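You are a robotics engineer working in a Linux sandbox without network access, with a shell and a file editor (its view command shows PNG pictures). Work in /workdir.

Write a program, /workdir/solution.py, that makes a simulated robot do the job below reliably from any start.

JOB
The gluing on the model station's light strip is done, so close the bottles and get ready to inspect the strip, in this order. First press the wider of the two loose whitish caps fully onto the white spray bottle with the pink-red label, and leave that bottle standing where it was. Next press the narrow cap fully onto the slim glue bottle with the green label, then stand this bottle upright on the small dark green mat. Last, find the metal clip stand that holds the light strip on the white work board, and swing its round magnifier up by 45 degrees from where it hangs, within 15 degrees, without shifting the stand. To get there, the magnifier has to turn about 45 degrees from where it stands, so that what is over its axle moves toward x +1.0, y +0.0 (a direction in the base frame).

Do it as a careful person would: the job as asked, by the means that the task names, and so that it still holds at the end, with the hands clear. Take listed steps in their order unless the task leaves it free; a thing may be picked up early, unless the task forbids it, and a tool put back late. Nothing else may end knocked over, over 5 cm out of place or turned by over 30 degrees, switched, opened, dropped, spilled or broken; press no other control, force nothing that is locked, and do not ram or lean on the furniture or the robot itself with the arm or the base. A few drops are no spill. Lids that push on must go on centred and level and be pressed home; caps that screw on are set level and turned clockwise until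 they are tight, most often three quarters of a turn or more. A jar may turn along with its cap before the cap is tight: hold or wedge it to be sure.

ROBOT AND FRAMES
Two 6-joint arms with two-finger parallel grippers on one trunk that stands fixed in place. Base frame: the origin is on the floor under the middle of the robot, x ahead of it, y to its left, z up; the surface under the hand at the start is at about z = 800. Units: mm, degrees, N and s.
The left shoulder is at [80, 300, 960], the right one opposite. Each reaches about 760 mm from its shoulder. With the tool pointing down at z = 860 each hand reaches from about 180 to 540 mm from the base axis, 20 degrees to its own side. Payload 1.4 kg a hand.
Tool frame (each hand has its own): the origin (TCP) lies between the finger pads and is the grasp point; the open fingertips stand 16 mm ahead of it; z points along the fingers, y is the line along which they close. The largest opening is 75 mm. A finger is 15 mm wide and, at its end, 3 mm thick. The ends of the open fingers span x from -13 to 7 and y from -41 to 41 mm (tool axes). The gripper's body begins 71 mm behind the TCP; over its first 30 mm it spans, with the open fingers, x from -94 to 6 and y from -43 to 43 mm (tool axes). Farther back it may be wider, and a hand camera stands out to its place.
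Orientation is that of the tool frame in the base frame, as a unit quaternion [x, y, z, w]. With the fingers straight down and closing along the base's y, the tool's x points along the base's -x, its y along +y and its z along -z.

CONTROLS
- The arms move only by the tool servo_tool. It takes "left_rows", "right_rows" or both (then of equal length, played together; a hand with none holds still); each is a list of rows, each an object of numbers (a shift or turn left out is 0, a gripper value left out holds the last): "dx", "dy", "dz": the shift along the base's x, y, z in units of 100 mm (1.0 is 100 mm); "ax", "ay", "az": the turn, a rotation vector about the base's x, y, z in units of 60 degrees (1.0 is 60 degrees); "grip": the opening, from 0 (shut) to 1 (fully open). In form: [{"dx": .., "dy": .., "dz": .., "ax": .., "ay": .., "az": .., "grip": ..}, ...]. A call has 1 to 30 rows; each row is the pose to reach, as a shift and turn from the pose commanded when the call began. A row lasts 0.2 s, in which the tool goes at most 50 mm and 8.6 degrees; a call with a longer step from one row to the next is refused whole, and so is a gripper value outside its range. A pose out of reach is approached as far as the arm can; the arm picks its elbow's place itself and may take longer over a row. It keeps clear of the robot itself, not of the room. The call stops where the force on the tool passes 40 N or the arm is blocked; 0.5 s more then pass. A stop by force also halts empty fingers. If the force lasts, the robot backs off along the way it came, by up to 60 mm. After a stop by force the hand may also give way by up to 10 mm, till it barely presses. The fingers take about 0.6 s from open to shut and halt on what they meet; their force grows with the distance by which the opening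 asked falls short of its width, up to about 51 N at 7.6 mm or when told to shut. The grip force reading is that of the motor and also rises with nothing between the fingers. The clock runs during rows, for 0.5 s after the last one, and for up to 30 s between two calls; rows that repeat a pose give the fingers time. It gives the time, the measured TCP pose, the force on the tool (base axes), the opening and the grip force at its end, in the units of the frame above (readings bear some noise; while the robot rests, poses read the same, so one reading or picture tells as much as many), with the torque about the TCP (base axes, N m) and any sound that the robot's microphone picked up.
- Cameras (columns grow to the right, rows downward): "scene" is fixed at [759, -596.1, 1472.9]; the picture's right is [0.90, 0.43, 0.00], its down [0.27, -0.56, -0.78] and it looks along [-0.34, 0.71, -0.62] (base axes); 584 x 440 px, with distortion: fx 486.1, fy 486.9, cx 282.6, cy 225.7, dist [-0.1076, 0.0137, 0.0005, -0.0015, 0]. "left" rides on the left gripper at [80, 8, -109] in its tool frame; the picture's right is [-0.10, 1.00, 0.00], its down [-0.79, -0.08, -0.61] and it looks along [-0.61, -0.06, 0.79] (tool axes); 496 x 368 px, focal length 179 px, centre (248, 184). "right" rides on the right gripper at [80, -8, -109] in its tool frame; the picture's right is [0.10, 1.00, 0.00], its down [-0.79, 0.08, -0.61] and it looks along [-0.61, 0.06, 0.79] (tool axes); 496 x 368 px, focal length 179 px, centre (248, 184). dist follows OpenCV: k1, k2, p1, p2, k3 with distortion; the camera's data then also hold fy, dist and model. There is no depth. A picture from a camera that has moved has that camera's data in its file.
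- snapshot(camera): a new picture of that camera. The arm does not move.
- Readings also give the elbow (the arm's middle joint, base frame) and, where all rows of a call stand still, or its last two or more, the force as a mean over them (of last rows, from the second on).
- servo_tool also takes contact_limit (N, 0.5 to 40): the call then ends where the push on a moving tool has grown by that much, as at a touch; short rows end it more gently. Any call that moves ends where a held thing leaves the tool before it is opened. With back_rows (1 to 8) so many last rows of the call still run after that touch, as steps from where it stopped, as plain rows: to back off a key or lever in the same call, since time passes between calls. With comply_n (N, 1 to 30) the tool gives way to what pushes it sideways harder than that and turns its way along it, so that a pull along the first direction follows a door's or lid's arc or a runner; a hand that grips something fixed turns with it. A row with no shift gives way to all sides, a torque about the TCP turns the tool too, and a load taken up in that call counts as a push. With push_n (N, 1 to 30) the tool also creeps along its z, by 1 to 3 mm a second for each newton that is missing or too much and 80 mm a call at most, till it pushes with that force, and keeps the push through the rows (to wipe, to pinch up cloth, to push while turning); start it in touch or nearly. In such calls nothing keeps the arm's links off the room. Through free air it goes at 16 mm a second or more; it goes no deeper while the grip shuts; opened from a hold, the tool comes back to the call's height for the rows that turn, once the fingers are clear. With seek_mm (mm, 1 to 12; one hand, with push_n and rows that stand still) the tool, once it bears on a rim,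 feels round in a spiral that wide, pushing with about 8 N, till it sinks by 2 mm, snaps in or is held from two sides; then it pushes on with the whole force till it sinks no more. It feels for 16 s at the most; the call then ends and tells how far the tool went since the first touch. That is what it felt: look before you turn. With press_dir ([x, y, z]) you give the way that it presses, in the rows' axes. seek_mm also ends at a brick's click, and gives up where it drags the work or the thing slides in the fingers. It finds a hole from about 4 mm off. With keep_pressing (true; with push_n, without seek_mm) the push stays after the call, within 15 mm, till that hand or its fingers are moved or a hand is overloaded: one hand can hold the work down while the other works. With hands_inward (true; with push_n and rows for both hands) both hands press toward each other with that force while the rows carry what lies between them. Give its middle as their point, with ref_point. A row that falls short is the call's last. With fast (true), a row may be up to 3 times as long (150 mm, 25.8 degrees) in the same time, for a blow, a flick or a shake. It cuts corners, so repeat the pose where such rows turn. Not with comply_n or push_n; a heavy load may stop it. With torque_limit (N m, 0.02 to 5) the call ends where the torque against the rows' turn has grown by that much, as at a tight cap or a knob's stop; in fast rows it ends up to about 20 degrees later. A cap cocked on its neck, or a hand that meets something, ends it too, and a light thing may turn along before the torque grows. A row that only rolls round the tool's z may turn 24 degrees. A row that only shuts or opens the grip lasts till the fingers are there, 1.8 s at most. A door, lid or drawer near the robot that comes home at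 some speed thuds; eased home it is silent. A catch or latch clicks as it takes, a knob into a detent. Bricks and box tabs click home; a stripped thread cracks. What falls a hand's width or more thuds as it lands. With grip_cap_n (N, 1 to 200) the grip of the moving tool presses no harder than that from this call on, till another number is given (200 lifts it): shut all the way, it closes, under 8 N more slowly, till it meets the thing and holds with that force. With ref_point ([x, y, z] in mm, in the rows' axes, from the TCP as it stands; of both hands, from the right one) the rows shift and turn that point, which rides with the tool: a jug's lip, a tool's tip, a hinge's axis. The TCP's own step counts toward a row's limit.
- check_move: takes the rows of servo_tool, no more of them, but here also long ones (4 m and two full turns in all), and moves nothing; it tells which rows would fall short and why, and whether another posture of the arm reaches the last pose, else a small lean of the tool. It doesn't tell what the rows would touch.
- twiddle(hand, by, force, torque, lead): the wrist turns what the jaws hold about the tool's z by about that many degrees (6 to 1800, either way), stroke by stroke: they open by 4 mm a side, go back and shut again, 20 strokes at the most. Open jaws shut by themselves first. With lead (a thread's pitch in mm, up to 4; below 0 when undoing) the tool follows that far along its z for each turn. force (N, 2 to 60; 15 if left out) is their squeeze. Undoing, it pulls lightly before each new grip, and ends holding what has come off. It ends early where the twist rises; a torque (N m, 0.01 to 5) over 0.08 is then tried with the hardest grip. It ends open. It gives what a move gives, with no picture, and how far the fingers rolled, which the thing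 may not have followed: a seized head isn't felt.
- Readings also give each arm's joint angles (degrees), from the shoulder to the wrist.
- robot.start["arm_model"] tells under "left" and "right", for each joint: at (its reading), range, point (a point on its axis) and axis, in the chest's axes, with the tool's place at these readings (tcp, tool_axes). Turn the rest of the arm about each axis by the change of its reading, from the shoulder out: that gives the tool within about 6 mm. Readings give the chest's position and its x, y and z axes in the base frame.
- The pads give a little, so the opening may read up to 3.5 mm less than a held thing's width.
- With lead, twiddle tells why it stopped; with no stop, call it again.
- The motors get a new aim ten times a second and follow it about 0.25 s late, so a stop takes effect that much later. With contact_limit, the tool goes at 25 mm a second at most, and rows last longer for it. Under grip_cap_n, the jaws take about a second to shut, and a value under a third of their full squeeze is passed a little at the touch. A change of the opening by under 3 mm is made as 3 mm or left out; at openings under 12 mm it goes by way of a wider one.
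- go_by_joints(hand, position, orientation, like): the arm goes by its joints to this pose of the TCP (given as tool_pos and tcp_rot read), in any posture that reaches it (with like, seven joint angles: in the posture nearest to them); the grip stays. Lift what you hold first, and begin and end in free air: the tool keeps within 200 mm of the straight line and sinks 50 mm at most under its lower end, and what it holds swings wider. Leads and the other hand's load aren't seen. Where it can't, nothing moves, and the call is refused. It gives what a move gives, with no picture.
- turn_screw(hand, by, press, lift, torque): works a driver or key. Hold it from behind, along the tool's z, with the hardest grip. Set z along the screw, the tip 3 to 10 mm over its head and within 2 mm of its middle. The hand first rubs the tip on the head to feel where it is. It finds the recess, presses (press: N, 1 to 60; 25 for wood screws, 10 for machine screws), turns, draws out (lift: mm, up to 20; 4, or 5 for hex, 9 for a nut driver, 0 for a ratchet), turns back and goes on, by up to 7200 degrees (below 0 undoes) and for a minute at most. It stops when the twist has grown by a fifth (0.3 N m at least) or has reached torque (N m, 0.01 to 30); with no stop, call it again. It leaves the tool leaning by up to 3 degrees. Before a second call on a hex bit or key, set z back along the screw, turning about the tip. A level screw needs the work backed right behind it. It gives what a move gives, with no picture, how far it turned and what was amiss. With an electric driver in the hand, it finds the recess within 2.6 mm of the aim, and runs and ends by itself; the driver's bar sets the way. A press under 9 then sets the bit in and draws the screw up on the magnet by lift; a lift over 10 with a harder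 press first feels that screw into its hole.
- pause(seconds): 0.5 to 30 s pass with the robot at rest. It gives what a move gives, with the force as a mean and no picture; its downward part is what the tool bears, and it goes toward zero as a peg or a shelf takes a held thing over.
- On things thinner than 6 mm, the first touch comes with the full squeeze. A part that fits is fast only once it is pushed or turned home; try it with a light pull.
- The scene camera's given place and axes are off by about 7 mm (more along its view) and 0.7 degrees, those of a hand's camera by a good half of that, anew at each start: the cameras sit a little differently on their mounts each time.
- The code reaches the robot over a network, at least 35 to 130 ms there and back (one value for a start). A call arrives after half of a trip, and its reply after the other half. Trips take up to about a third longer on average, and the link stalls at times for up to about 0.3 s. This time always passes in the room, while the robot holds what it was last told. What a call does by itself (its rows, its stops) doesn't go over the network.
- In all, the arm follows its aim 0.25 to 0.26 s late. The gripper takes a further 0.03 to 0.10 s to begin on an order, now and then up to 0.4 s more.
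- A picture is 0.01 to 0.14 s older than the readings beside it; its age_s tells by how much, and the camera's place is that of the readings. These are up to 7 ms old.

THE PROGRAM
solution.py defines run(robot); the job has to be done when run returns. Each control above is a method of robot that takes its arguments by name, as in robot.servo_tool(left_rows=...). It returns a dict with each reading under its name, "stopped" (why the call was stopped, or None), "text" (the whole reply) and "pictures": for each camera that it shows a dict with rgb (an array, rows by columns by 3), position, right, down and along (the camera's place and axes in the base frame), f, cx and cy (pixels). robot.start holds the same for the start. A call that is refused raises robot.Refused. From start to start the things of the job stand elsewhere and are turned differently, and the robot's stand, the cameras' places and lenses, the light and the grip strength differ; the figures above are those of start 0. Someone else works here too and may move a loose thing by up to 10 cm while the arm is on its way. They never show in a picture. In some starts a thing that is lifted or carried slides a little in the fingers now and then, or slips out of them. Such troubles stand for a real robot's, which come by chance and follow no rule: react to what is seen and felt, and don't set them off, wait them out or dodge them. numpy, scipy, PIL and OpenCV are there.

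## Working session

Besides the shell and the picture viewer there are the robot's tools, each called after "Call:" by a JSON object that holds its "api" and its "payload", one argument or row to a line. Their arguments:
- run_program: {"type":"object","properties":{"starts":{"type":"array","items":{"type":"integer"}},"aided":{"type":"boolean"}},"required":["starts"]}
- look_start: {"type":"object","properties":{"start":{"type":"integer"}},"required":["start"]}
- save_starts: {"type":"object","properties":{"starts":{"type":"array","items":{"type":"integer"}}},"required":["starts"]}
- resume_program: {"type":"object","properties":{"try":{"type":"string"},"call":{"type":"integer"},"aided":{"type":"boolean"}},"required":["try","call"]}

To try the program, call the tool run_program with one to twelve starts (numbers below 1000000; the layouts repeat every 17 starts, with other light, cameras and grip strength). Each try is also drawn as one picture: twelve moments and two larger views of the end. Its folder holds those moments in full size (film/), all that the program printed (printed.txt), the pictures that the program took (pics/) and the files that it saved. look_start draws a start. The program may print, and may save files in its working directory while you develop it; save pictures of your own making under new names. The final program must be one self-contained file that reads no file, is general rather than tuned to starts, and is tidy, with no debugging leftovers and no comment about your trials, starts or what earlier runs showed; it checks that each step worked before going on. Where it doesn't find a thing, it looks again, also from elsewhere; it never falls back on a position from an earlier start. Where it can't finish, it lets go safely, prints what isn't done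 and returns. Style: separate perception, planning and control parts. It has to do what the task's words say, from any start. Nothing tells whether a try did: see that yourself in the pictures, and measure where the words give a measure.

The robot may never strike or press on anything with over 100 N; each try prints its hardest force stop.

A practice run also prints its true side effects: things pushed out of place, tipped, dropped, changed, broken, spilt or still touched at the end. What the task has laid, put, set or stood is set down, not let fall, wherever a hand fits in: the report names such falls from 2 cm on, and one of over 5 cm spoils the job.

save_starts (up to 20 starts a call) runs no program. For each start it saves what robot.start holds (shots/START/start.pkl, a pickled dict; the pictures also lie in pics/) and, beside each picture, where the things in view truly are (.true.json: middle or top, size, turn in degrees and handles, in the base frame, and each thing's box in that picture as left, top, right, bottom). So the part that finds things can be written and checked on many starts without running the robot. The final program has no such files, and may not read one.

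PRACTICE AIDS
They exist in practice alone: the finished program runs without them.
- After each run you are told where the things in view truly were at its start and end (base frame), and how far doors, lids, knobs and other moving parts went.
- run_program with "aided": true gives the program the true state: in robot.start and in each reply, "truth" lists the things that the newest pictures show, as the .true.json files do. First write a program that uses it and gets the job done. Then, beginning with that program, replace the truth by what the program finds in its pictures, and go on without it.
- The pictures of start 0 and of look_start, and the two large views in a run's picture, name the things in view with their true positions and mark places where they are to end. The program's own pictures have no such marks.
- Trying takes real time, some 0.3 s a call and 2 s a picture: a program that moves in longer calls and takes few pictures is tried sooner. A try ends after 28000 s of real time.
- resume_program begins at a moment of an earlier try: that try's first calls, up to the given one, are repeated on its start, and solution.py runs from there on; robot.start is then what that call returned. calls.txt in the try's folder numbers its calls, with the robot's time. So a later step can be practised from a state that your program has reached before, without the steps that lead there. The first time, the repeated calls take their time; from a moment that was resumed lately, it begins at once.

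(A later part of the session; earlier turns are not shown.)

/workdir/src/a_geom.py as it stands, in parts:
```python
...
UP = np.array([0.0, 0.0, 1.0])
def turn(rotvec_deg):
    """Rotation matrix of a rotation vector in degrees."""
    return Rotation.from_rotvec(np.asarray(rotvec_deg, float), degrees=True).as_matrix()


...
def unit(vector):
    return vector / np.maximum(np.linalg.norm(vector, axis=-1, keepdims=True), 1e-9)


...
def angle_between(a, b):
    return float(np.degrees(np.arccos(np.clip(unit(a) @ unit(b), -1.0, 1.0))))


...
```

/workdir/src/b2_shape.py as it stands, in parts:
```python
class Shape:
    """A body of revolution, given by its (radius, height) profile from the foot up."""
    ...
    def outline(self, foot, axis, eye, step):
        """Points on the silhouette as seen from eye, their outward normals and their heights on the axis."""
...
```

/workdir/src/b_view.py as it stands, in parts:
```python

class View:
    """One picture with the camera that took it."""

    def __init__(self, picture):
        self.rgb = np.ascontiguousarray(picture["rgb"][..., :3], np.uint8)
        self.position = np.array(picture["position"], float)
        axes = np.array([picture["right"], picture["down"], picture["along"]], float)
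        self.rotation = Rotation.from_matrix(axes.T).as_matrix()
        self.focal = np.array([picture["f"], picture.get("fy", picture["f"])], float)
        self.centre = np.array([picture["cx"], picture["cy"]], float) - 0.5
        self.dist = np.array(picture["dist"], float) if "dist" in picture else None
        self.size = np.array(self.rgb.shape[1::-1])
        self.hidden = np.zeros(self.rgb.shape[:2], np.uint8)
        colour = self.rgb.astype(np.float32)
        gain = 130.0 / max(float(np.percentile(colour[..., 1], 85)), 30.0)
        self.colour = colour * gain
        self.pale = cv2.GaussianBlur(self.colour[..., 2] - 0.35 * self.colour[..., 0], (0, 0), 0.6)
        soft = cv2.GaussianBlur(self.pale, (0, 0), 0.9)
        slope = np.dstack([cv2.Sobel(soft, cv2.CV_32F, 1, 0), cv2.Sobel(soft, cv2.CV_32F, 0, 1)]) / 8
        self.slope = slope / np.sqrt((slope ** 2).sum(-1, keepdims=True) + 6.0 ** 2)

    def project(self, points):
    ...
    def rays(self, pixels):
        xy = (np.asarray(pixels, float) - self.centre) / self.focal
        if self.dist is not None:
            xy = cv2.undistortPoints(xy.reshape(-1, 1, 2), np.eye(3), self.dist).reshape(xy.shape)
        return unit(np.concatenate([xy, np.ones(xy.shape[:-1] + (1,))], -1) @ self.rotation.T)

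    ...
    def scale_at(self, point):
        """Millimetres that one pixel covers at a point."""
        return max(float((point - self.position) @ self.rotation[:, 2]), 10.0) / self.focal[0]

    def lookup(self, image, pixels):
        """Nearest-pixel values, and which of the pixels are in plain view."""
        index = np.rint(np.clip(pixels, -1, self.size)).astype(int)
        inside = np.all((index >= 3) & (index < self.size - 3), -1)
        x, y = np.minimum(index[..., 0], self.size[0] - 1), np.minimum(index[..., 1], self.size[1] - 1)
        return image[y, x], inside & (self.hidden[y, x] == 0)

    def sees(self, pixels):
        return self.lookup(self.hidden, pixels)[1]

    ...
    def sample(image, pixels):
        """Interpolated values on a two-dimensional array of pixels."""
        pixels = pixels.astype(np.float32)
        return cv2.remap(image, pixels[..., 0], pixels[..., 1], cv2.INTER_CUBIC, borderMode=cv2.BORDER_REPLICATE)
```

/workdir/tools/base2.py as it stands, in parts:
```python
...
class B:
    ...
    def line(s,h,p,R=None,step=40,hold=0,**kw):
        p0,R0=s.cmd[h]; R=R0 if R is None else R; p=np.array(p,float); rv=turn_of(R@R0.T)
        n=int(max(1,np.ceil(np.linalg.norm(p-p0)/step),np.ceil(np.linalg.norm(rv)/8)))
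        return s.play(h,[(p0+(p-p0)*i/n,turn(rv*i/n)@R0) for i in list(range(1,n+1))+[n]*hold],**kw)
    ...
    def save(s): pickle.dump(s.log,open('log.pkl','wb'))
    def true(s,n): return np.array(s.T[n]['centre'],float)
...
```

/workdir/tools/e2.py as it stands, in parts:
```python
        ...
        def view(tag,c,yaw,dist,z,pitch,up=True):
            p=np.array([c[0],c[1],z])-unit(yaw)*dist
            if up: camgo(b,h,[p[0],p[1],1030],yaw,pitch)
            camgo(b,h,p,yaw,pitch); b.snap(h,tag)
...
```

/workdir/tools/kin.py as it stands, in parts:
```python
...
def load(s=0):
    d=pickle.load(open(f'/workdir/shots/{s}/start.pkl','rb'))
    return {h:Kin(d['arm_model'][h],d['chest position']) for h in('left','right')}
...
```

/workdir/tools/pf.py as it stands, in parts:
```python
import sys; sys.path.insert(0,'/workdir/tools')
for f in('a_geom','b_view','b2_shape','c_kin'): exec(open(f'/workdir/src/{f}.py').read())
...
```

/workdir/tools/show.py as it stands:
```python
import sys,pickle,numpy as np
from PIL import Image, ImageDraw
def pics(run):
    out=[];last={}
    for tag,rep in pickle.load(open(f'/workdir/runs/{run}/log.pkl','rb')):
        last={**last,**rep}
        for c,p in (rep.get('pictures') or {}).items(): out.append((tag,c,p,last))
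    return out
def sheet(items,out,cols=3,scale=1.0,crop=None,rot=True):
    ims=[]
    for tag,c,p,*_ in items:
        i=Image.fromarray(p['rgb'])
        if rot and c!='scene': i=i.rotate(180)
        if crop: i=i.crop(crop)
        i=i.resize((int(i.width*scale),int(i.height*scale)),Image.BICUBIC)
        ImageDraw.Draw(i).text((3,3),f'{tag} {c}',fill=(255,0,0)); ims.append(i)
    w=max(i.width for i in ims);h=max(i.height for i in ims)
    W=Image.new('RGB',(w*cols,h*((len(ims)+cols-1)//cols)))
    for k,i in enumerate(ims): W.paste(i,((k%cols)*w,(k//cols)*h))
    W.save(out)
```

Call:
{"api": "run_program", "payload": {
  "starts": [0]
}}

```text
start 0: the program ran to its end; ended at 21 s after 23 calls; force stops 0; side effects: none; picture: runs/006_start0/film.png
truly, at the start (base frame, mm): glue activator bottle middle [414.0, -14.0, 852.0], turned -167.0 degrees; instant glue bottle middle [475.0, 125.0, 847.0], turned 54.0 degrees; small craft mat middle [654.0, -22.0, 803.0], turned -90.0 degrees; magnifier middle [669.0, 135.0, 856.0], turned to -0.2 degrees (shut -5.0, open 95.0); glue cap middle [490.0, 230.0, 811.0], turned -90.0 degrees; spray cap middle [500.0, -110.0, 814.0], turned -90.0 degrees; activator spray button middle [414.0, -14.0, 915.0], slid to -0.0 (shut 0.0, open 5.0); notched model roof middle [670.0, 400.0, 810.0], turned -84.0 degrees; spare-clamp wing nut middle [739.0, 219.0, 863.0], turned to -0.0 degrees (shut -180.0, open 90.0); model entrance steps middle [630.0, 560.0, 806.0], turned -86.0 degrees; magnifier wing nut middle [725.0, 131.0, 886.0], turned to 0.0 degrees (shut -180.0, open 90.0); model wall panel middle [510.0, -650.0, 801.0], turned -90.0 degrees; stand cross bar middle [750.0, 147.0, 876.0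], turned to -0.0 degrees (shut -60.0, open 60.0); helping-hands stand middle [750.0, 136.0, 851.0], turned -91.0 degrees; green circuit board middle [725.0, 502.0, 801.0], turned -98.0 degrees; pliers handle middle [744.0, -114.0, 828.0], turned to 34.0 degrees (shut 0.0, open 50.0)
truly, at the end (base frame, mm): glue activator bottle middle [414.0, -14.0, 852.0], turned -167.0 degrees; instant glue bottle middle [475.0, 125.0, 847.0], turned 54.0 degrees; small craft mat middle [654.0, -22.0, 803.0], turned -90.0 degrees; magnifier middle [669.0, 135.0, 856.0], turned to -0.2 degrees (shut -5.0, open 95.0); activator spray button middle [414.0, -14.0, 915.0], slid to -0.0 (shut 0.0, open 5.0); spray cap middle [500.0, -110.0, 814.0], turned -90.0 degrees; glue cap middle [490.0, 230.0, 811.0], turned -90.0 degrees; magnifier wing nut middle [725.0, 131.0, 886.0], turned to 0.0 degrees (shut -180.0, open 90.0); clip arm middle [764.0, 76.0, 921.0], turned to -0.0 degrees (shut -60.0, open 60.0); stand cross bar middle [750.0, 147.0, 876.0], turned to -0.0 degrees (shut -60.0, open 60.0); blue strip lead middle [754.0, 12.0, 846.0]; wired light strip middle [776.0, 68.0, 947.0], turned -97.0 degrees; helping-hands stand middle [750.0, 136.0, 851.0], turned -91.0 degrees; yellow strip lead middle [765.0, -51.0, 881.0]; spare-clamp wing nut middle [739.0, 219.0, 863.0], turned to -0.0 degrees (shut -180.0, open 90.0); pliers handle middle [744.0, -114.0, 828.0], turned to 34.0 degrees (shut 0.0, open 50.0)
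truly, parts that move: magnifier turns from -5 (shut) to 95 (open) degrees: -0.2 at the start, -0.2 to -0.2 on the way, -0.2 at the end; activator spray button slides from 0 (shut) to 5 (open) mm: -0 at the start, -0 to -0 on the way, -0 at the end; spare-clamp wing nut turns from -180 (shut) to 90 (open) degrees: -0 at the start, -0 to -0 on the way, -0 at the end; magnifier wing nut turns from -180 (shut) to 90 (open) degrees: 0 at the start, 0 to 0 on the way, 0 at the end; stand cross bar turns from -60 (shut) to 60 (open) degrees: -0 at the start, -0 to -0 on the way, -0 at the end; pliers handle turns from 0 (shut) to 50 (open) degrees: 34 at the start, 34 to 34 on the way, 34 at the end; clip wing nut turns from -180 (shut) to 90 (open) degrees: 0 at the start, 0 to 0 on the way, 0 at the end; spare clamp pin turns from -50 (shut) to 50 (open) degrees: -0 at the start, -0 to -0 on the way, -0 at the end
1 75.0 0.1
0.66 50.0 0.0
0.33 25.0 0.1
0.15 11.1 0.1
0 0.0 39.6
[ 0.91  9.2  -2.3   1.02  0.4   1.45]
[1.29 8.8  0.9  1.   0.21 0.4 ]
[ 2.83  6.97  7.5   0.38 -0.62  0.33]
```

```bash
cd /workdir && python3 -c "
import sys; sys.path.insert(0,'tools')
from show import *
import cv2
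P=pics('006_start0')[3:]
def crop(p,x0,y0,x1,y1,S):
    im=cv2.resize(np.clip(255*(p['rgb'][y0:y1,x0:x1]/255.)**0.6,0,255).astype(np.uint8),None,fx=S,fy=S,interpolation=cv2.INTER_CUBIC)
    for x in range(x0,x1,20): cv2.putText(im,str(x),((x-x0)*S,10),0,0.35,(255,0,0)); cv2.line(im,((x-x0)*S,12),((x-x0)*S,20),(255,0,0))
    for y in range(y0,y1,20): cv2.putText(im,str(y),(0,(y-y0)*S),0,0.35,(255,0,0)); cv2.line(im,(20,(y-y0)*S),(30,(y-y0)*S),(255,0,0))
    return im
a=np.hstack([crop(P[0][2],120,140,420,368,3),crop(P[2][2],120,140,420,368,3)])
b=np.hstack([cv2.resize(np.clip(255*(P[i][2]['rgb'][::-1,::-1]/255.)**0.6,0,255).astype(np.uint8),(600,445)) for i in (5,6,7)])
Image.fromarray(np.vstack([a,b])).save('view/a.png')
"
```

```text
(no output)
```

View /workdir/view/a.png

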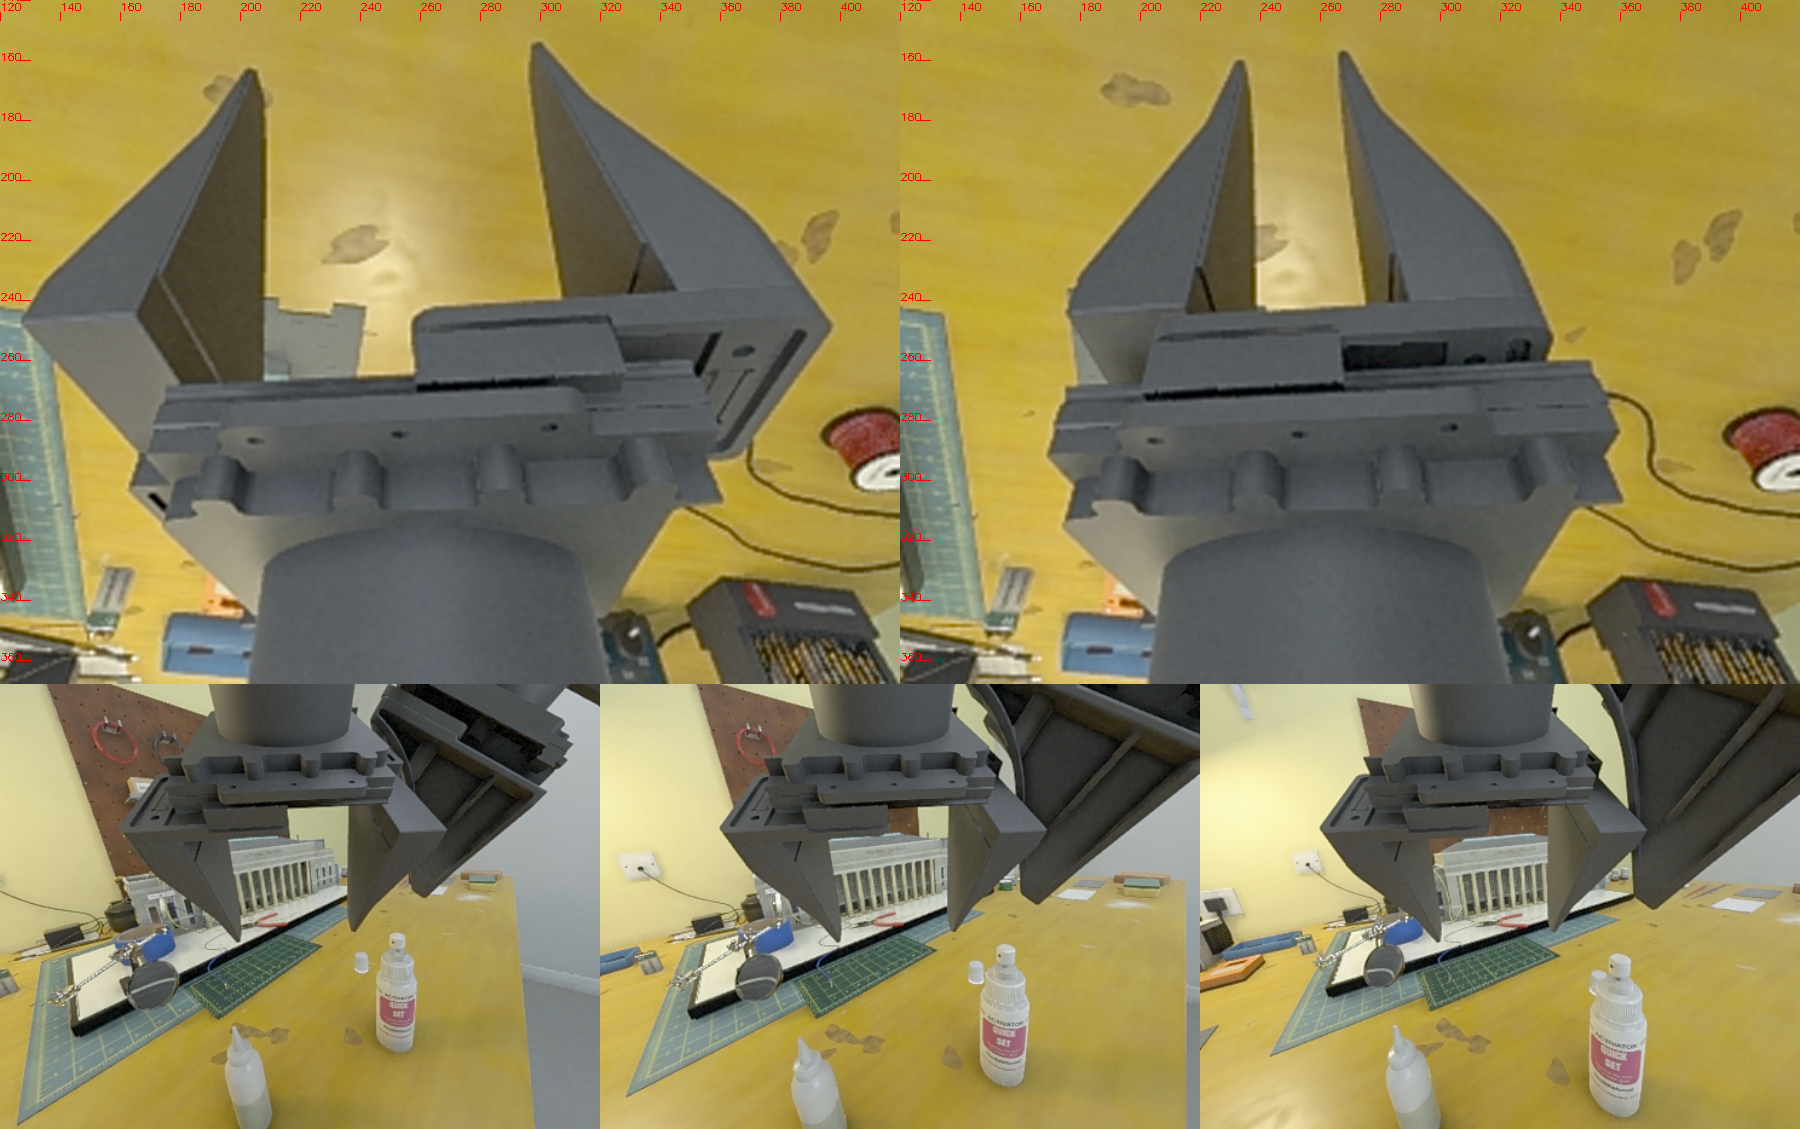

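```bash
cd /workdir && cat > tools/t3.py <<'E'
from pf import *
import pickle
def toolview(p,l,c):
    v=View(p); Rt=Rotation.from_quat(l[c+'_tcp_rot']).as_matrix(); pt=np.array(l[c+'_tool_pos'])
    v.position=(v.position-pt)@Rt; v.rotation=Rt.T@v.rotation; return v
def contour(v,side,w):
    g=v.colour[...,0]+v.colour[...,1]-1.0*v.colour[...,2]
    S=4; G=cv2.resize(g,None,fx=S,fy=S,interpolation=cv2.INTER_CUBIC)
    t=v.project(np.array([3,side*(w/2+1.5),14.])); x,y=(t*S).astype(int)
    win=G[y-20*S:y+20*S,x-12*S:x+12*S]; th=(np.percentile(win,3)+np.percentile(win[:8*S],50))/2
    m=(win<th).astype(np.uint8); n,lab,st,_=cv2.connectedComponentsWithStats(m); k=1+st[1:,4].argmax()
    ys,xs=np.nonzero(lab==k); top=ys<ys.min()+S*1.5
    tip=(np.array([xs[top].mean()+x-12*S,ys.min()+y-20*S])+.5)/S-.5
    return tip,G,th
if __name__=='__main__':
  T={}
  for s in range(17):
    d=pickle.load(open(f'shots/{s}/start.pkl','rb'))
    for c in('left','right'):
        v=toolview(d['pictures'][c],d,c); P=[]
        for side in(-1,1):
            r=v.rays(contour(v,side,75)[0]); P.append(r)
        a,b=P; 
        # common depth with tips 78 apart
        ka,kb=1/(a@[-0.6,0,0.8]),1/(b@[-0.6,0,0.8]); D=78/((b*kb-a*ka)[1]); mid=v.position+D*(a*ka+b*kb)/2
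        T.setdefault(c,[]).append(np.r_[mid,D*(b*kb-a*ka)[[0,2]]])
  for c in T: A=np.array(T[c]); print(c,v.position,'mean',np.median(A,0),'sd',A.std(0)); print(A[:3])
  P=pics('006_start0')[3:8]
  for t,c,p,l in P[:3]:
    v=toolview(p,l,c); w=l['left_gripper_width']; print(w,v.position,[contour(v,s,w)[0] for s in(-1,1)])
E
python3 tools/t3.py
```

```text
left [  82.06   -6.14 -109.46] mean [ 6.03  0.17 14.81 -0.09 -0.07] sd [4.14 2.39 4.1  0.21 0.16]
[[ 7.02  2.94 17.43  0.27  0.2 ]
 [13.16 -2.08  4.24 -0.45 -0.34]
 [ 8.43  4.58 17.6  -0.15 -0.11]]
right [  82.06   -6.14 -109.46] mean [ 9.26 -0.93 12.53 -0.02 -0.01] sd [2.82 2.19 4.95 0.23 0.17]
[[12.45 -1.29  4.57  0.12  0.09]
 [ 8.38  4.39 15.28  0.03  0.03]
 [ 4.67  2.85 12.53  0.09  0.07]]
75.0 [  79.9     8.15 -109.45] [array([202.83, 162.38]), array([298.89, 153.62])]
50.0 [  79.7     8.   -109.27] [array([217.64, 161.12]), array([283.08, 155.12])]
25.0 [  79.81    7.62 -109.31] [array([232.76, 159.88]), array([267.48, 156.62])]
```

```bash
cd /workdir && cat > tools/t4.py <<'E'
from t3 import *
P=pics('006_start0')[3:6]
V=[toolview(p,l,c) for t,c,p,l in P]; W=[75,50,25.]
# rows of constant elevation in tool xz plane
el=np.radians(np.arange(29.5,60,1.5))
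def scan(v,e):
    s=np.arange(-0.9,0.7,0.001); d=np.array([-np.sin(e),0,np.cos(e)])+s[:,None]*[0,1,0]
    g=v.colour[...,0]+v.colour[...,1]-v.colour[...,2]
    p=v.sample(cv2.GaussianBlur(g,(0,0),0.5),v.project(v.position+100*d)[None])[0]
    th=(np.percentile(p,1)+np.median(p[:150]))/2 if e<0.6 else (60+np.median(p[:100]))/2
    m=p<th; k=np.nonzero(m[1:]!=m[:-1])[0]
    return s[k]+.0005
tip=contour(V[0],1,75)[0]; tip2=contour(V[0],-1,75)[0]
a,b=V[0].rays(tip2),V[0].rays(tip); a/=np.hypot(a[0],a[2]); b/=np.hypot(b[0],b[2]); D=78.3/(b[1]-a[1]); eye=np.array([6.7,0,15.7])-D*(a+b)/2
print('eye',eye,'tip elev',np.degrees(np.arctan2(-a[0],a[2])))
for e in el:
    S=[scan(v,e) for v in V]
    if any(len(s)!=4 for s in S): print('%.1f'%np.degrees(e),[len(s) for s in S]); continue
    S=np.array(S); out=[]
    for j,side in enumerate((-1,-1,1,1)):
        k,c=np.polyfit(side*np.array(W)/2,S[:,j],1); D=1/k
        out.append(np.r_[eye[0]-D*np.sin(e),side*(eye[1]+c*D),eye[2]+D*np.cos(e)])
    print('%.1f'%np.degrees(e),*out)
E
python3 tools/t4.py
```

```text
eye [  79.59    5.13 -111.78] tip elev 29.88236219581955
29.5 [7, 7, 18]
31.0 [6.85 3.94 9.29] [ 2.49  0.24 16.53] [ 2.95 -0.06 15.77] [7.26 3.84 8.6 ]
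32.5 [4, 4, 6]
34.0 [ 5.23  7.13 -1.54] [-8.33  0.93 18.57] [-5.65  0.02 14.59] [ 6.78  6.41 -3.84]
35.5 [ 5.52  7.91 -7.94] [-9.47  0.37 13.08] [-8.39  0.   11.57] [  7.01   7.48 -10.02]
37.0 [  5.84   9.68 -13.91] [-11.59   0.15   9.22] [-11.59   0.     9.22] [  7.95   9.19 -16.71]
38.5 [  5.84  11.8  -19.06] [-14.73   0.3    6.79] [-14.73   0.3    6.79] [  7.21  11.54 -20.78]
40.0 [  5.54  13.94 -23.53] [-17.21   0.32   3.58] [-16.63   0.06   2.89] [  7.53  13.4  -25.9 ]
41.5 [  4.97  16.03 -27.44] [-19.6    0.34   0.34] [-20.2    0.43   1.01] [  7.26  15.33 -30.02]
43.0 [  4.81  18.03 -31.59] [-23.12   0.72  -1.64] [-22.5    0.41  -2.3 ] [  7.04  17.27 -33.98]
44.5 [  5.34  19.36 -36.23] [-25.97   0.87  -4.37] [-24.71   0.64  -5.65] [  7.48  18.62 -38.4 ]
46.0 [  5.28  20.96 -40.02] [-28.09   0.94  -7.79] [-27.45   0.89  -8.41] [  7.37  20.3  -42.04]
47.5 [  5.27  22.48 -43.68] [-28.83   0.39 -12.43] [-30.12   1.08 -11.25] [  7.31  21.74 -45.55]
49.0 [  5.31  23.86 -47.21] [-30.74   0.31 -15.87] [-33.39   1.41 -13.57] [  6.75  23.1  -48.46]
50.5 [5, 5, 5]
52.0 [6, 6, 6]
53.5 [6, 4, 6]
55.0 [5, 7, 7]
56.5 [4, 4, 2]
58.0 [4, 4, 2]
59.5 [5, 5, 3]
```

```bash
cd /workdir && cat >> src/b2_shape.py <<'E'


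SPRAY_BOTTLE = Shape("spray bottle", [
    (17.5, 0), (18.1, 1.2), (18.1, 70.5), (17.3, 75.7), (15.2, 78.8), (14.3, 79), (14.1, 95.6), (13.2, 97.4),
    (8.6, 98), (8.5, 103.8), (2.1, 104), (2.1, 109), (6.25, 109.5), (6.25, 119.8), (5, 121)])
GLUE_BOTTLE = Shape("glue bottle", [
    (11, 0), (13.1, 2.2), (13.1, 56.5), (12.3, 61.9), (10, 66), (8.45, 68.1), (8.4, 74.8), (7.3, 76.8),
    (4.2, 77.6), (3.6, 81), (1, 95)])
SPRAY_CAP = Shape("spray cap", [(11.1, 0), (11.1, 2.5), (10.8, 3.5), (10, 25), (9.4, 27), (8, 28)])
GLUE_CAP = Shape("glue cap", [(6.1, 0), (6.1, 1.6), (4.3, 8.5), (3.55, 14), (3.55, 20.3), (4.9, 20.8), (4.9, 22.5)])
E
cat > src/b3_fit.py <<'E'


class Sighting:
    """Where a body was seen: its foot and axis, how well the outline fitted, and the fit's covariance."""

    def __init__(self, shape, foot, axis=UP, quality=0.0, seen=0.0, covariance=None):
        self.shape, self.foot, self.axis = shape, np.array(foot, float), np.array(axis, float)
        self.quality, self.seen, self.covariance = quality, seen, covariance

    def point(self, height):
        return self.foot + height * self.axis

    @property
    def middle(self):
        return self.point(self.shape.height / 2)

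    @property
    def tilt(self):
        return angle_between(self.axis, UP)


def picture_normals(view, normals):
    return unit((normals @ view.rotation)[:, :2])


def find_edges(view, image, pixels, normals, reach):
    """Along each normal, the offset to the steepest fall of the image near the pixel, and that fall."""
    steps = np.arange(-reach - 1, reach + 1.01, 0.25)
    lines = pixels[:, None] + steps[:, None] * normals[:, None]
    sideways = (normals @ [[0, 1], [-1, 0]])[:, None]
    profile = sum(view.sample(image, lines + k * sideways) for k in (-0.7, 0, 0.7)) / 3
    fall = profile[:, :-4] - profile[:, 4:]
    left, middle, right, steps = fall[:, :-2], fall[:, 1:-1], fall[:, 2:], steps[3:-3]
    merit = np.where((middle >= left) & (middle > right), middle * np.exp(-0.5 * (steps / reach) ** 2), -1)
    best = (np.arange(len(pixels)), merit.argmax(1))
    offset = steps[best[1]] + 0.125 * (left - right)[best] / np.minimum((left - 2 * middle + right)[best], -1e-6)
    return offset, np.where(merit[best] > 0, middle[best], 0) * view.sees(pixels)


def shift_jacobian(view, points, normals):
    """Pixels moved along the normals for each millimetre that the points shift."""
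    moved = view.project(points[:, None] + 1e-3 * np.eye(3)) - view.project(points)[:, None]
    return (moved * normals[:, None]).sum(-1) / 1e-3


def robust_step(jacobian, offsets, strengths, reach, prior_sd, prior_step):
    """One outlier-proof least-squares step: the step, each edge's weight, and the covariance."""
    prior = (0.5 / np.asarray(prior_sd)) ** 2
    step = np.zeros(jacobian.shape[1])
    for width in (reach, reach / 2, reach / 3, reach / 3, reach / 3):
        misfit = (offsets - jacobian @ step) / max(0.6, width)
        weights = np.clip((strengths - 2.5) / 6, 0, 1) / (1 + misfit ** 2) ** 2
        information = jacobian.T @ (jacobian * weights[:, None]) + np.diag(prior)
        step = np.linalg.solve(information, jacobian.T @ (weights * offsets) + prior * prior_step)
    return step, weights, 0.25 * np.linalg.inv(information)


def best_shift(view, slope, points, normals, shifts):
    """The shift of an outline that lays it best on falling edges, and its score."""
    scores = []
    for batch in np.array_split(shifts, 1 + len(shifts) // 2000):
        values, visible = view.lookup(slope, view.project(points + batch[:, None]))
        scores.append(-((values * normals).sum(-1) * visible).sum(1) / np.maximum(visible.sum(1), 0.6 * len(points)))
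    scores = np.concatenate(scores)
    return shifts[scores.argmax()], float(scores.max())


def search_grid(view, centre, reach):
    """Shifts up to reach: a pixel and a half apart across the line of sight, four percent apart along it."""
    sight = centre - view.position
    across = unit(np.cross(sight, view.rotation[:, 1]))
    pitches = 1.5 * view.scale_at(centre), 1.5 * view.scale_at(centre), 0.04 * np.linalg.norm(sight)
    ticks = [np.arange(-np.ceil(reach / pitch), np.ceil(reach / pitch) + 0.5) * pitch for pitch in pitches]
    return np.array(np.meshgrid(*ticks)).reshape(3, -1).T @ [across, unit(np.cross(across, sight)), unit(sight)]


def fit_body(view, shape, foot, axis=UP, search=15.0, tilt_sd=2.0, shift_sd=30.0):
    """Fit a body's outline to a picture, starting within search mm of it."""
    foot, axis, start_axis, swell = np.array(foot, float), np.array(axis, float), np.array(axis, float), 0.0
    start = foot + axis * shape.height / 2
    for reach in (search, search / 4) if search else ():
        middle = foot + axis * shape.height / 2
        points, normals, _ = shape.outline(foot, axis, view.position, max(2 * view.scale_at(middle), shape.height / 25))
        foot = foot + best_shift(view, view.slope, points, picture_normals(view, normals), search_grid(view, middle, reach))[0]
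    for reach in (4, 3, 3, 2, 2, 1.5, 1.5):
        middle = foot + axis * shape.height / 2
        points, normals, _ = shape.outline(foot, axis, view.position, 1.5 * view.scale_at(middle))
        normals = picture_normals(view, normals)
        pixels = view.project(points) + swell * normals
        offsets, strengths = find_edges(view, view.pale, pixels, normals, reach)
        shifting = shift_jacobian(view, points, normals)
        jacobian = np.c_[shifting, np.radians(np.cross(points - middle, shifting)), np.ones(len(points))]
        back = np.r_[start - middle, np.degrees(np.cross(axis, start_axis)), -swell]
        step, weights, covariance = robust_step(jacobian, offsets, strengths, reach, [shift_sd] * 3 + [tilt_sd] * 3 + [0.15], back)
        axis = turn(step[3:6]) @ axis
        foot = middle + step[:3] - axis * shape.height / 2
        swell += step[6]
    visible = view.sees(pixels)
    found = Sighting(shape, foot, axis, weights.sum() / max(visible.sum(), 8), visible.mean(), covariance[:6, :6])
    found.uv, found.w = pixels, weights  # DEV
    return found
E
cat > src/b4_finger.py <<'E'


# A finger's two edges as its own camera sees them, in tool axes; y counts outward from the pad.
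FINGER_FRONT = np.array([(6.7, 2.3, 15), (6.7, 3.9, 9), (6.5, 6.5, -2.5), (6.4, 7.8, -9), (6.6, 9.5, -15.3),
                         (6.5, 13.7, -24.7), (6.2, 17.5, -32.8), (6.3, 23.5, -47.8), (6.3, 27, -62)])
FINGER_BACK = np.array([(2.7, 0, 16.1), (-5.5, 0, 15), (-11.6, 0.1, 9.2), (-20, 0.4, 0.7), (-27.8, 0.9, -8.1),
                        (-32, 0.9, -14.7), (-60, 1, -62)])


def finger_edge(edge, side, opening):
    return (edge + [0, opening / 2, 0]) * [1, side, 1]


def finger_outline(eye, opening):
    """Points along the ends of both fingers' edges and their outward normals, in tool axes."""
    points, normals = [], []
    for side in (-1, 1):
        for edge, outward in ((FINGER_FRONT[:-2], side), (FINGER_BACK[:-1], -side)):
            corners = finger_edge(edge, side, opening)
            for a, b in zip(corners, corners[1:]):
                normal = unit(np.cross(b - a, a - eye))
                count = int(np.linalg.norm(np.cross(b - a, unit(a - eye))))
                points += [a + (b - a) * (k + 0.5) / count for k in range(count)]
                normals += [normal * np.sign(normal[1] * outward)] * count
    return np.array(points), np.array(normals)


def camera_mount_error(view, tcp, rotation, opening):
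    """How far a hand's camera sits from its stated place (tool axes), from the fingers' outline; and the fit's quality."""
    dark = cv2.GaussianBlur(0.5 * view.colour[..., 2] - view.colour[..., 0], (0, 0), 0.6)
    points, normals = finger_outline((view.position - tcp) @ rotation, opening)
    points, normals = tcp + points @ rotation.T, picture_normals(view, normals @ rotation.T)
    shift = best_shift(view, edge_slope(dark), points, normals, search_grid(view, tcp, 14.0))[0]
    swell, roll = 0.0, 0.0
    sight = unit(tcp - view.position)
    for reach in (4, 3, 2, 2, 1.5, 1.5):
        moved = tcp + shift + (points - tcp) @ turn(roll * sight).T
        offsets, strengths = find_edges(view, dark, view.project(moved) + swell * normals, normals, reach)
        shifting = shift_jacobian(view, moved, normals)
        jacobian = np.c_[shifting, np.radians(np.cross(moved - tcp - shift, shifting)) @ sight, np.ones(len(points))]
        step, weights, _ = robust_step(jacobian, offsets, strengths, reach, [10, 10, 10, 0.4, 0.2], -np.r_[shift, roll, swell])
        shift, roll, swell = shift + step[:3], roll + step[3], swell + step[4]
    return -shift @ rotation, weights.mean()


def hide_gripper(view, tcp, rotation, opening):
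    """Mark the pixels that a gripper's fingers and body cover."""
    front = [finger_edge(FINGER_FRONT, side, opening) for side in (-1, 1)]
    back = [finger_edge(FINGER_BACK, side, opening) for side in (-1, 1)]
    parts = [np.vstack([a, b[::-1]]) for a, b in zip(front, back)]
    parts += [np.array([(x, y * (27 + opening / 2), z) for x, y, z in ((7, -1, -54), (7, 1, -54), (7, 1, -74), (7, -1, -74))]),
              np.array([(7, -52, -60), (7, 52, -60), (7, 45, -150), (7, -45, -150)])]
    for part in parts:
        pixels = view.project(tcp + part @ rotation.T)
        cv2.fillPoly(view.hidden, [np.rint(np.clip(pixels, -2000, 2000) * 16).astype(np.int32)], 1, shift=4)
    view.hidden = cv2.dilate(view.hidden, np.ones((3, 3), np.uint8))
E
python3 - <<'E'
s=open('/workdir/src/b_view.py').read()
s=s.replace('''        soft = cv2.GaussianBlur(self.pale, (0, 0), 0.9)
        slope = np.dstack([cv2.Sobel(soft, cv2.CV_32F, 1, 0), cv2.Sobel(soft, cv2.CV_32F, 0, 1)]) / 8
        self.slope = slope / np.sqrt((slope ** 2).sum(-1, keepdims=True) + 6.0 ** 2)
''','''        self.slope = edge_slope(self.pale)
''').replace('''

class View:''','''

def edge_slope(image):
    """The image's gradient, squashed so that a strong edge counts little more than a clear one."""
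    soft = cv2.GaussianBlur(image, (0, 0), 0.9)
    slope = np.dstack([cv2.Sobel(soft, cv2.CV_32F, 1, 0), cv2.Sobel(soft, cv2.CV_32F, 0, 1)]) / 8
    return slope / np.sqrt((slope ** 2).sum(-1, keepdims=True) + 6.0 ** 2)


class View:''')
open('/workdir/src/b_view.py','w').write(s)
E
cat > tools/dev.py <<'E'
import sys,glob,pickle,json,os; sys.path.insert(0,'/workdir/tools')
for f in sorted(glob.glob('/workdir/src/*.py')): exec(compile(open(f).read(),f,'exec'))
from show import pics, sheet
from PIL import Image
np.set_printoptions(precision=2,suppress=True,linewidth=200)
def start(s): return pickle.load(open(f'/workdir/shots/{s}/start.pkl','rb'))
def truth(s):
    T={}
    for c in ['scene','left','right']:
        for t in json.load(open(f'/workdir/shots/{s}/pics/000_{c}.true.json'))['things']: T.setdefault(t['name'],t)
    return T
def draw(v,fits,pad=12,size=300,flip=True):
    uv=np.vstack([f.uv for f in fits]); H,W=v.rgb.shape[:2]
    x0,y0=np.clip(uv.min(0)-pad,0,[W-10,H-10]).astype(int); x1,y1=np.clip(uv.max(0)+pad,10,[W,H]).astype(int)
    S=size/max(y1-y0,x1-x0)
    im=cv2.resize(np.clip(v.colour[y0:y1,x0:x1]*1.15,0,255).astype(np.uint8),None,fx=S,fy=S,interpolation=cv2.INTER_CUBIC)
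    for f in fits:
        for p,w,s in zip(f.uv,f.w,v.sees(f.uv)):
            cv2.circle(im,tuple(np.round(((np.clip(p,-999,999)-[x0,y0]+.5)*S-.5)*16).astype(int).tolist()),12,(0,0,255) if not s else (0,255,0) if w>0.3 else (255,0,0),-1,cv2.LINE_AA,4)
    return np.ascontiguousarray(im[::-1,::-1] if flip and v.dist is None else im)
def grid(ims,out,width=1900,labels=None):
    rows=[[]];x=0
    for k,i in enumerate(ims):
        i=np.ascontiguousarray(i)
        if labels: cv2.putText(i,str(labels[k]),(2,12),0,0.4,(255,255,255),1,cv2.LINE_AA)
        if x+i.shape[1]>width and rows[-1]: rows.append([]);x=0
        rows[-1].append(i);x+=i.shape[1]+3
    R=[]
    for r in rows:
        h=max(i.shape[0] for i in r); R.append(np.hstack([np.pad(i,((0,h-i.shape[0]+3),(0,3),(0,0))) for i in r]))
    w=max(r.shape[1] for r in R)
    Image.fromarray(np.vstack([np.pad(r,((0,0),(0,w-r.shape[1]),(0,0))) for r in R])).save(out)
E
cat > tools/t5.py <<'E'
from dev import *
ims=[]
for s in range(17):
    d=start(s); out=[]
    for c in('left','right'):
        v=View(d['pictures'][c]); R=Rotation.from_quat(d[c+'_tcp_rot']).as_matrix(); p=np.array(d[c+'_tool_pos'])
        e,q=camera_mount_error(v,p,R,75); out+=[e,'%.2f'%q]
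        if s<3:
            v.position+=R@e; hide_gripper(v,p,R,75); im=v.rgb.copy(); im[v.hidden>0,2]=200; ims.append(im[130:,100:400])
    print(s,*out)
for t,c,p,l in pics('006_start0')[3:8]:
    v=View(p); R=Rotation.from_quat(l[c+'_tcp_rot']).as_matrix(); print(camera_mount_error(v,np.array(l[c+'_tool_pos']),R,l[c+'_gripper_width']))
grid(ims,'view/a.png')
E
python3 tools/t5.py
```

```text
0 [ 0.15 -2.87 -2.34] 0.89 [-5.61  1.   10.67] 0.85
1 [-6.25  2.28 11.35] 0.79 [-1.38 -4.68 -0.21] 0.86
2 [-1.27 -4.36 -2.44] 0.88 [ 2.27 -3.15  2.2 ] 0.78
3 [-2.3   2.21  6.33] 0.85 [-2.23  1.15  6.19] 0.86
4 [0.81 4.85 0.13] 0.85 [ 1.21 -0.53 -5.46] 0.85
5 [ 7.21  4.04 -4.57] 0.85 [ 3.03 -3.3  -4.15] 0.87
6 [ 9.51 -2.84  0.48] 0.84 [-3.09 -2.21 -3.88] 0.85
7 [ 7.69 -0.13 -1.18] 0.87 [-2.62 -1.15  3.3 ] 0.89
8 [0.36 0.1  0.47] 0.87 [ 0.03  1.22 -1.58] 0.87
9 [1.45 0.07 1.17] 0.85 [-4.55  1.17  3.89] 0.87
10 [-2.63  1.42  5.06] 0.88 [-2.28  0.71  3.44] 0.86
11 [-2.23 -0.88  8.66] 0.87 [-5.95 -3.16  2.59] 0.87
12 [ 5.55  2.91 -1.11] 0.84 [-2.82 -0.81  8.68] 0.83
13 [-0.54  0.5   1.8 ] 0.87 [ 2.75  3.67 -0.18] 0.89
14 [ 5.29  1.02 -0.22] 0.87 [-5.34  2.15 11.62] 0.87
15 [ 1.09 -1.49 -1.13] 0.87 [-1.29  0.81  1.75] 0.84
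16 [ 3.97 -0.62  1.5 ] 0.88 [ 1.31  1.01 -3.14] 0.88
(array([-0.08, -3.  , -2.55]), np.float64(0.8945162429911967))
(array([ 0.07, -2.94, -2.71]), np.float64(0.8685145248796544))
(array([ 0.06, -2.39, -2.31]), np.float64(0.867880974220624))
(array([ 0.49, -2.75, -2.72]), np.float64(0.8418934455615235))
(array([  9.79,  -2.02, -14.87]), np.float64(0.390140769616291))
```

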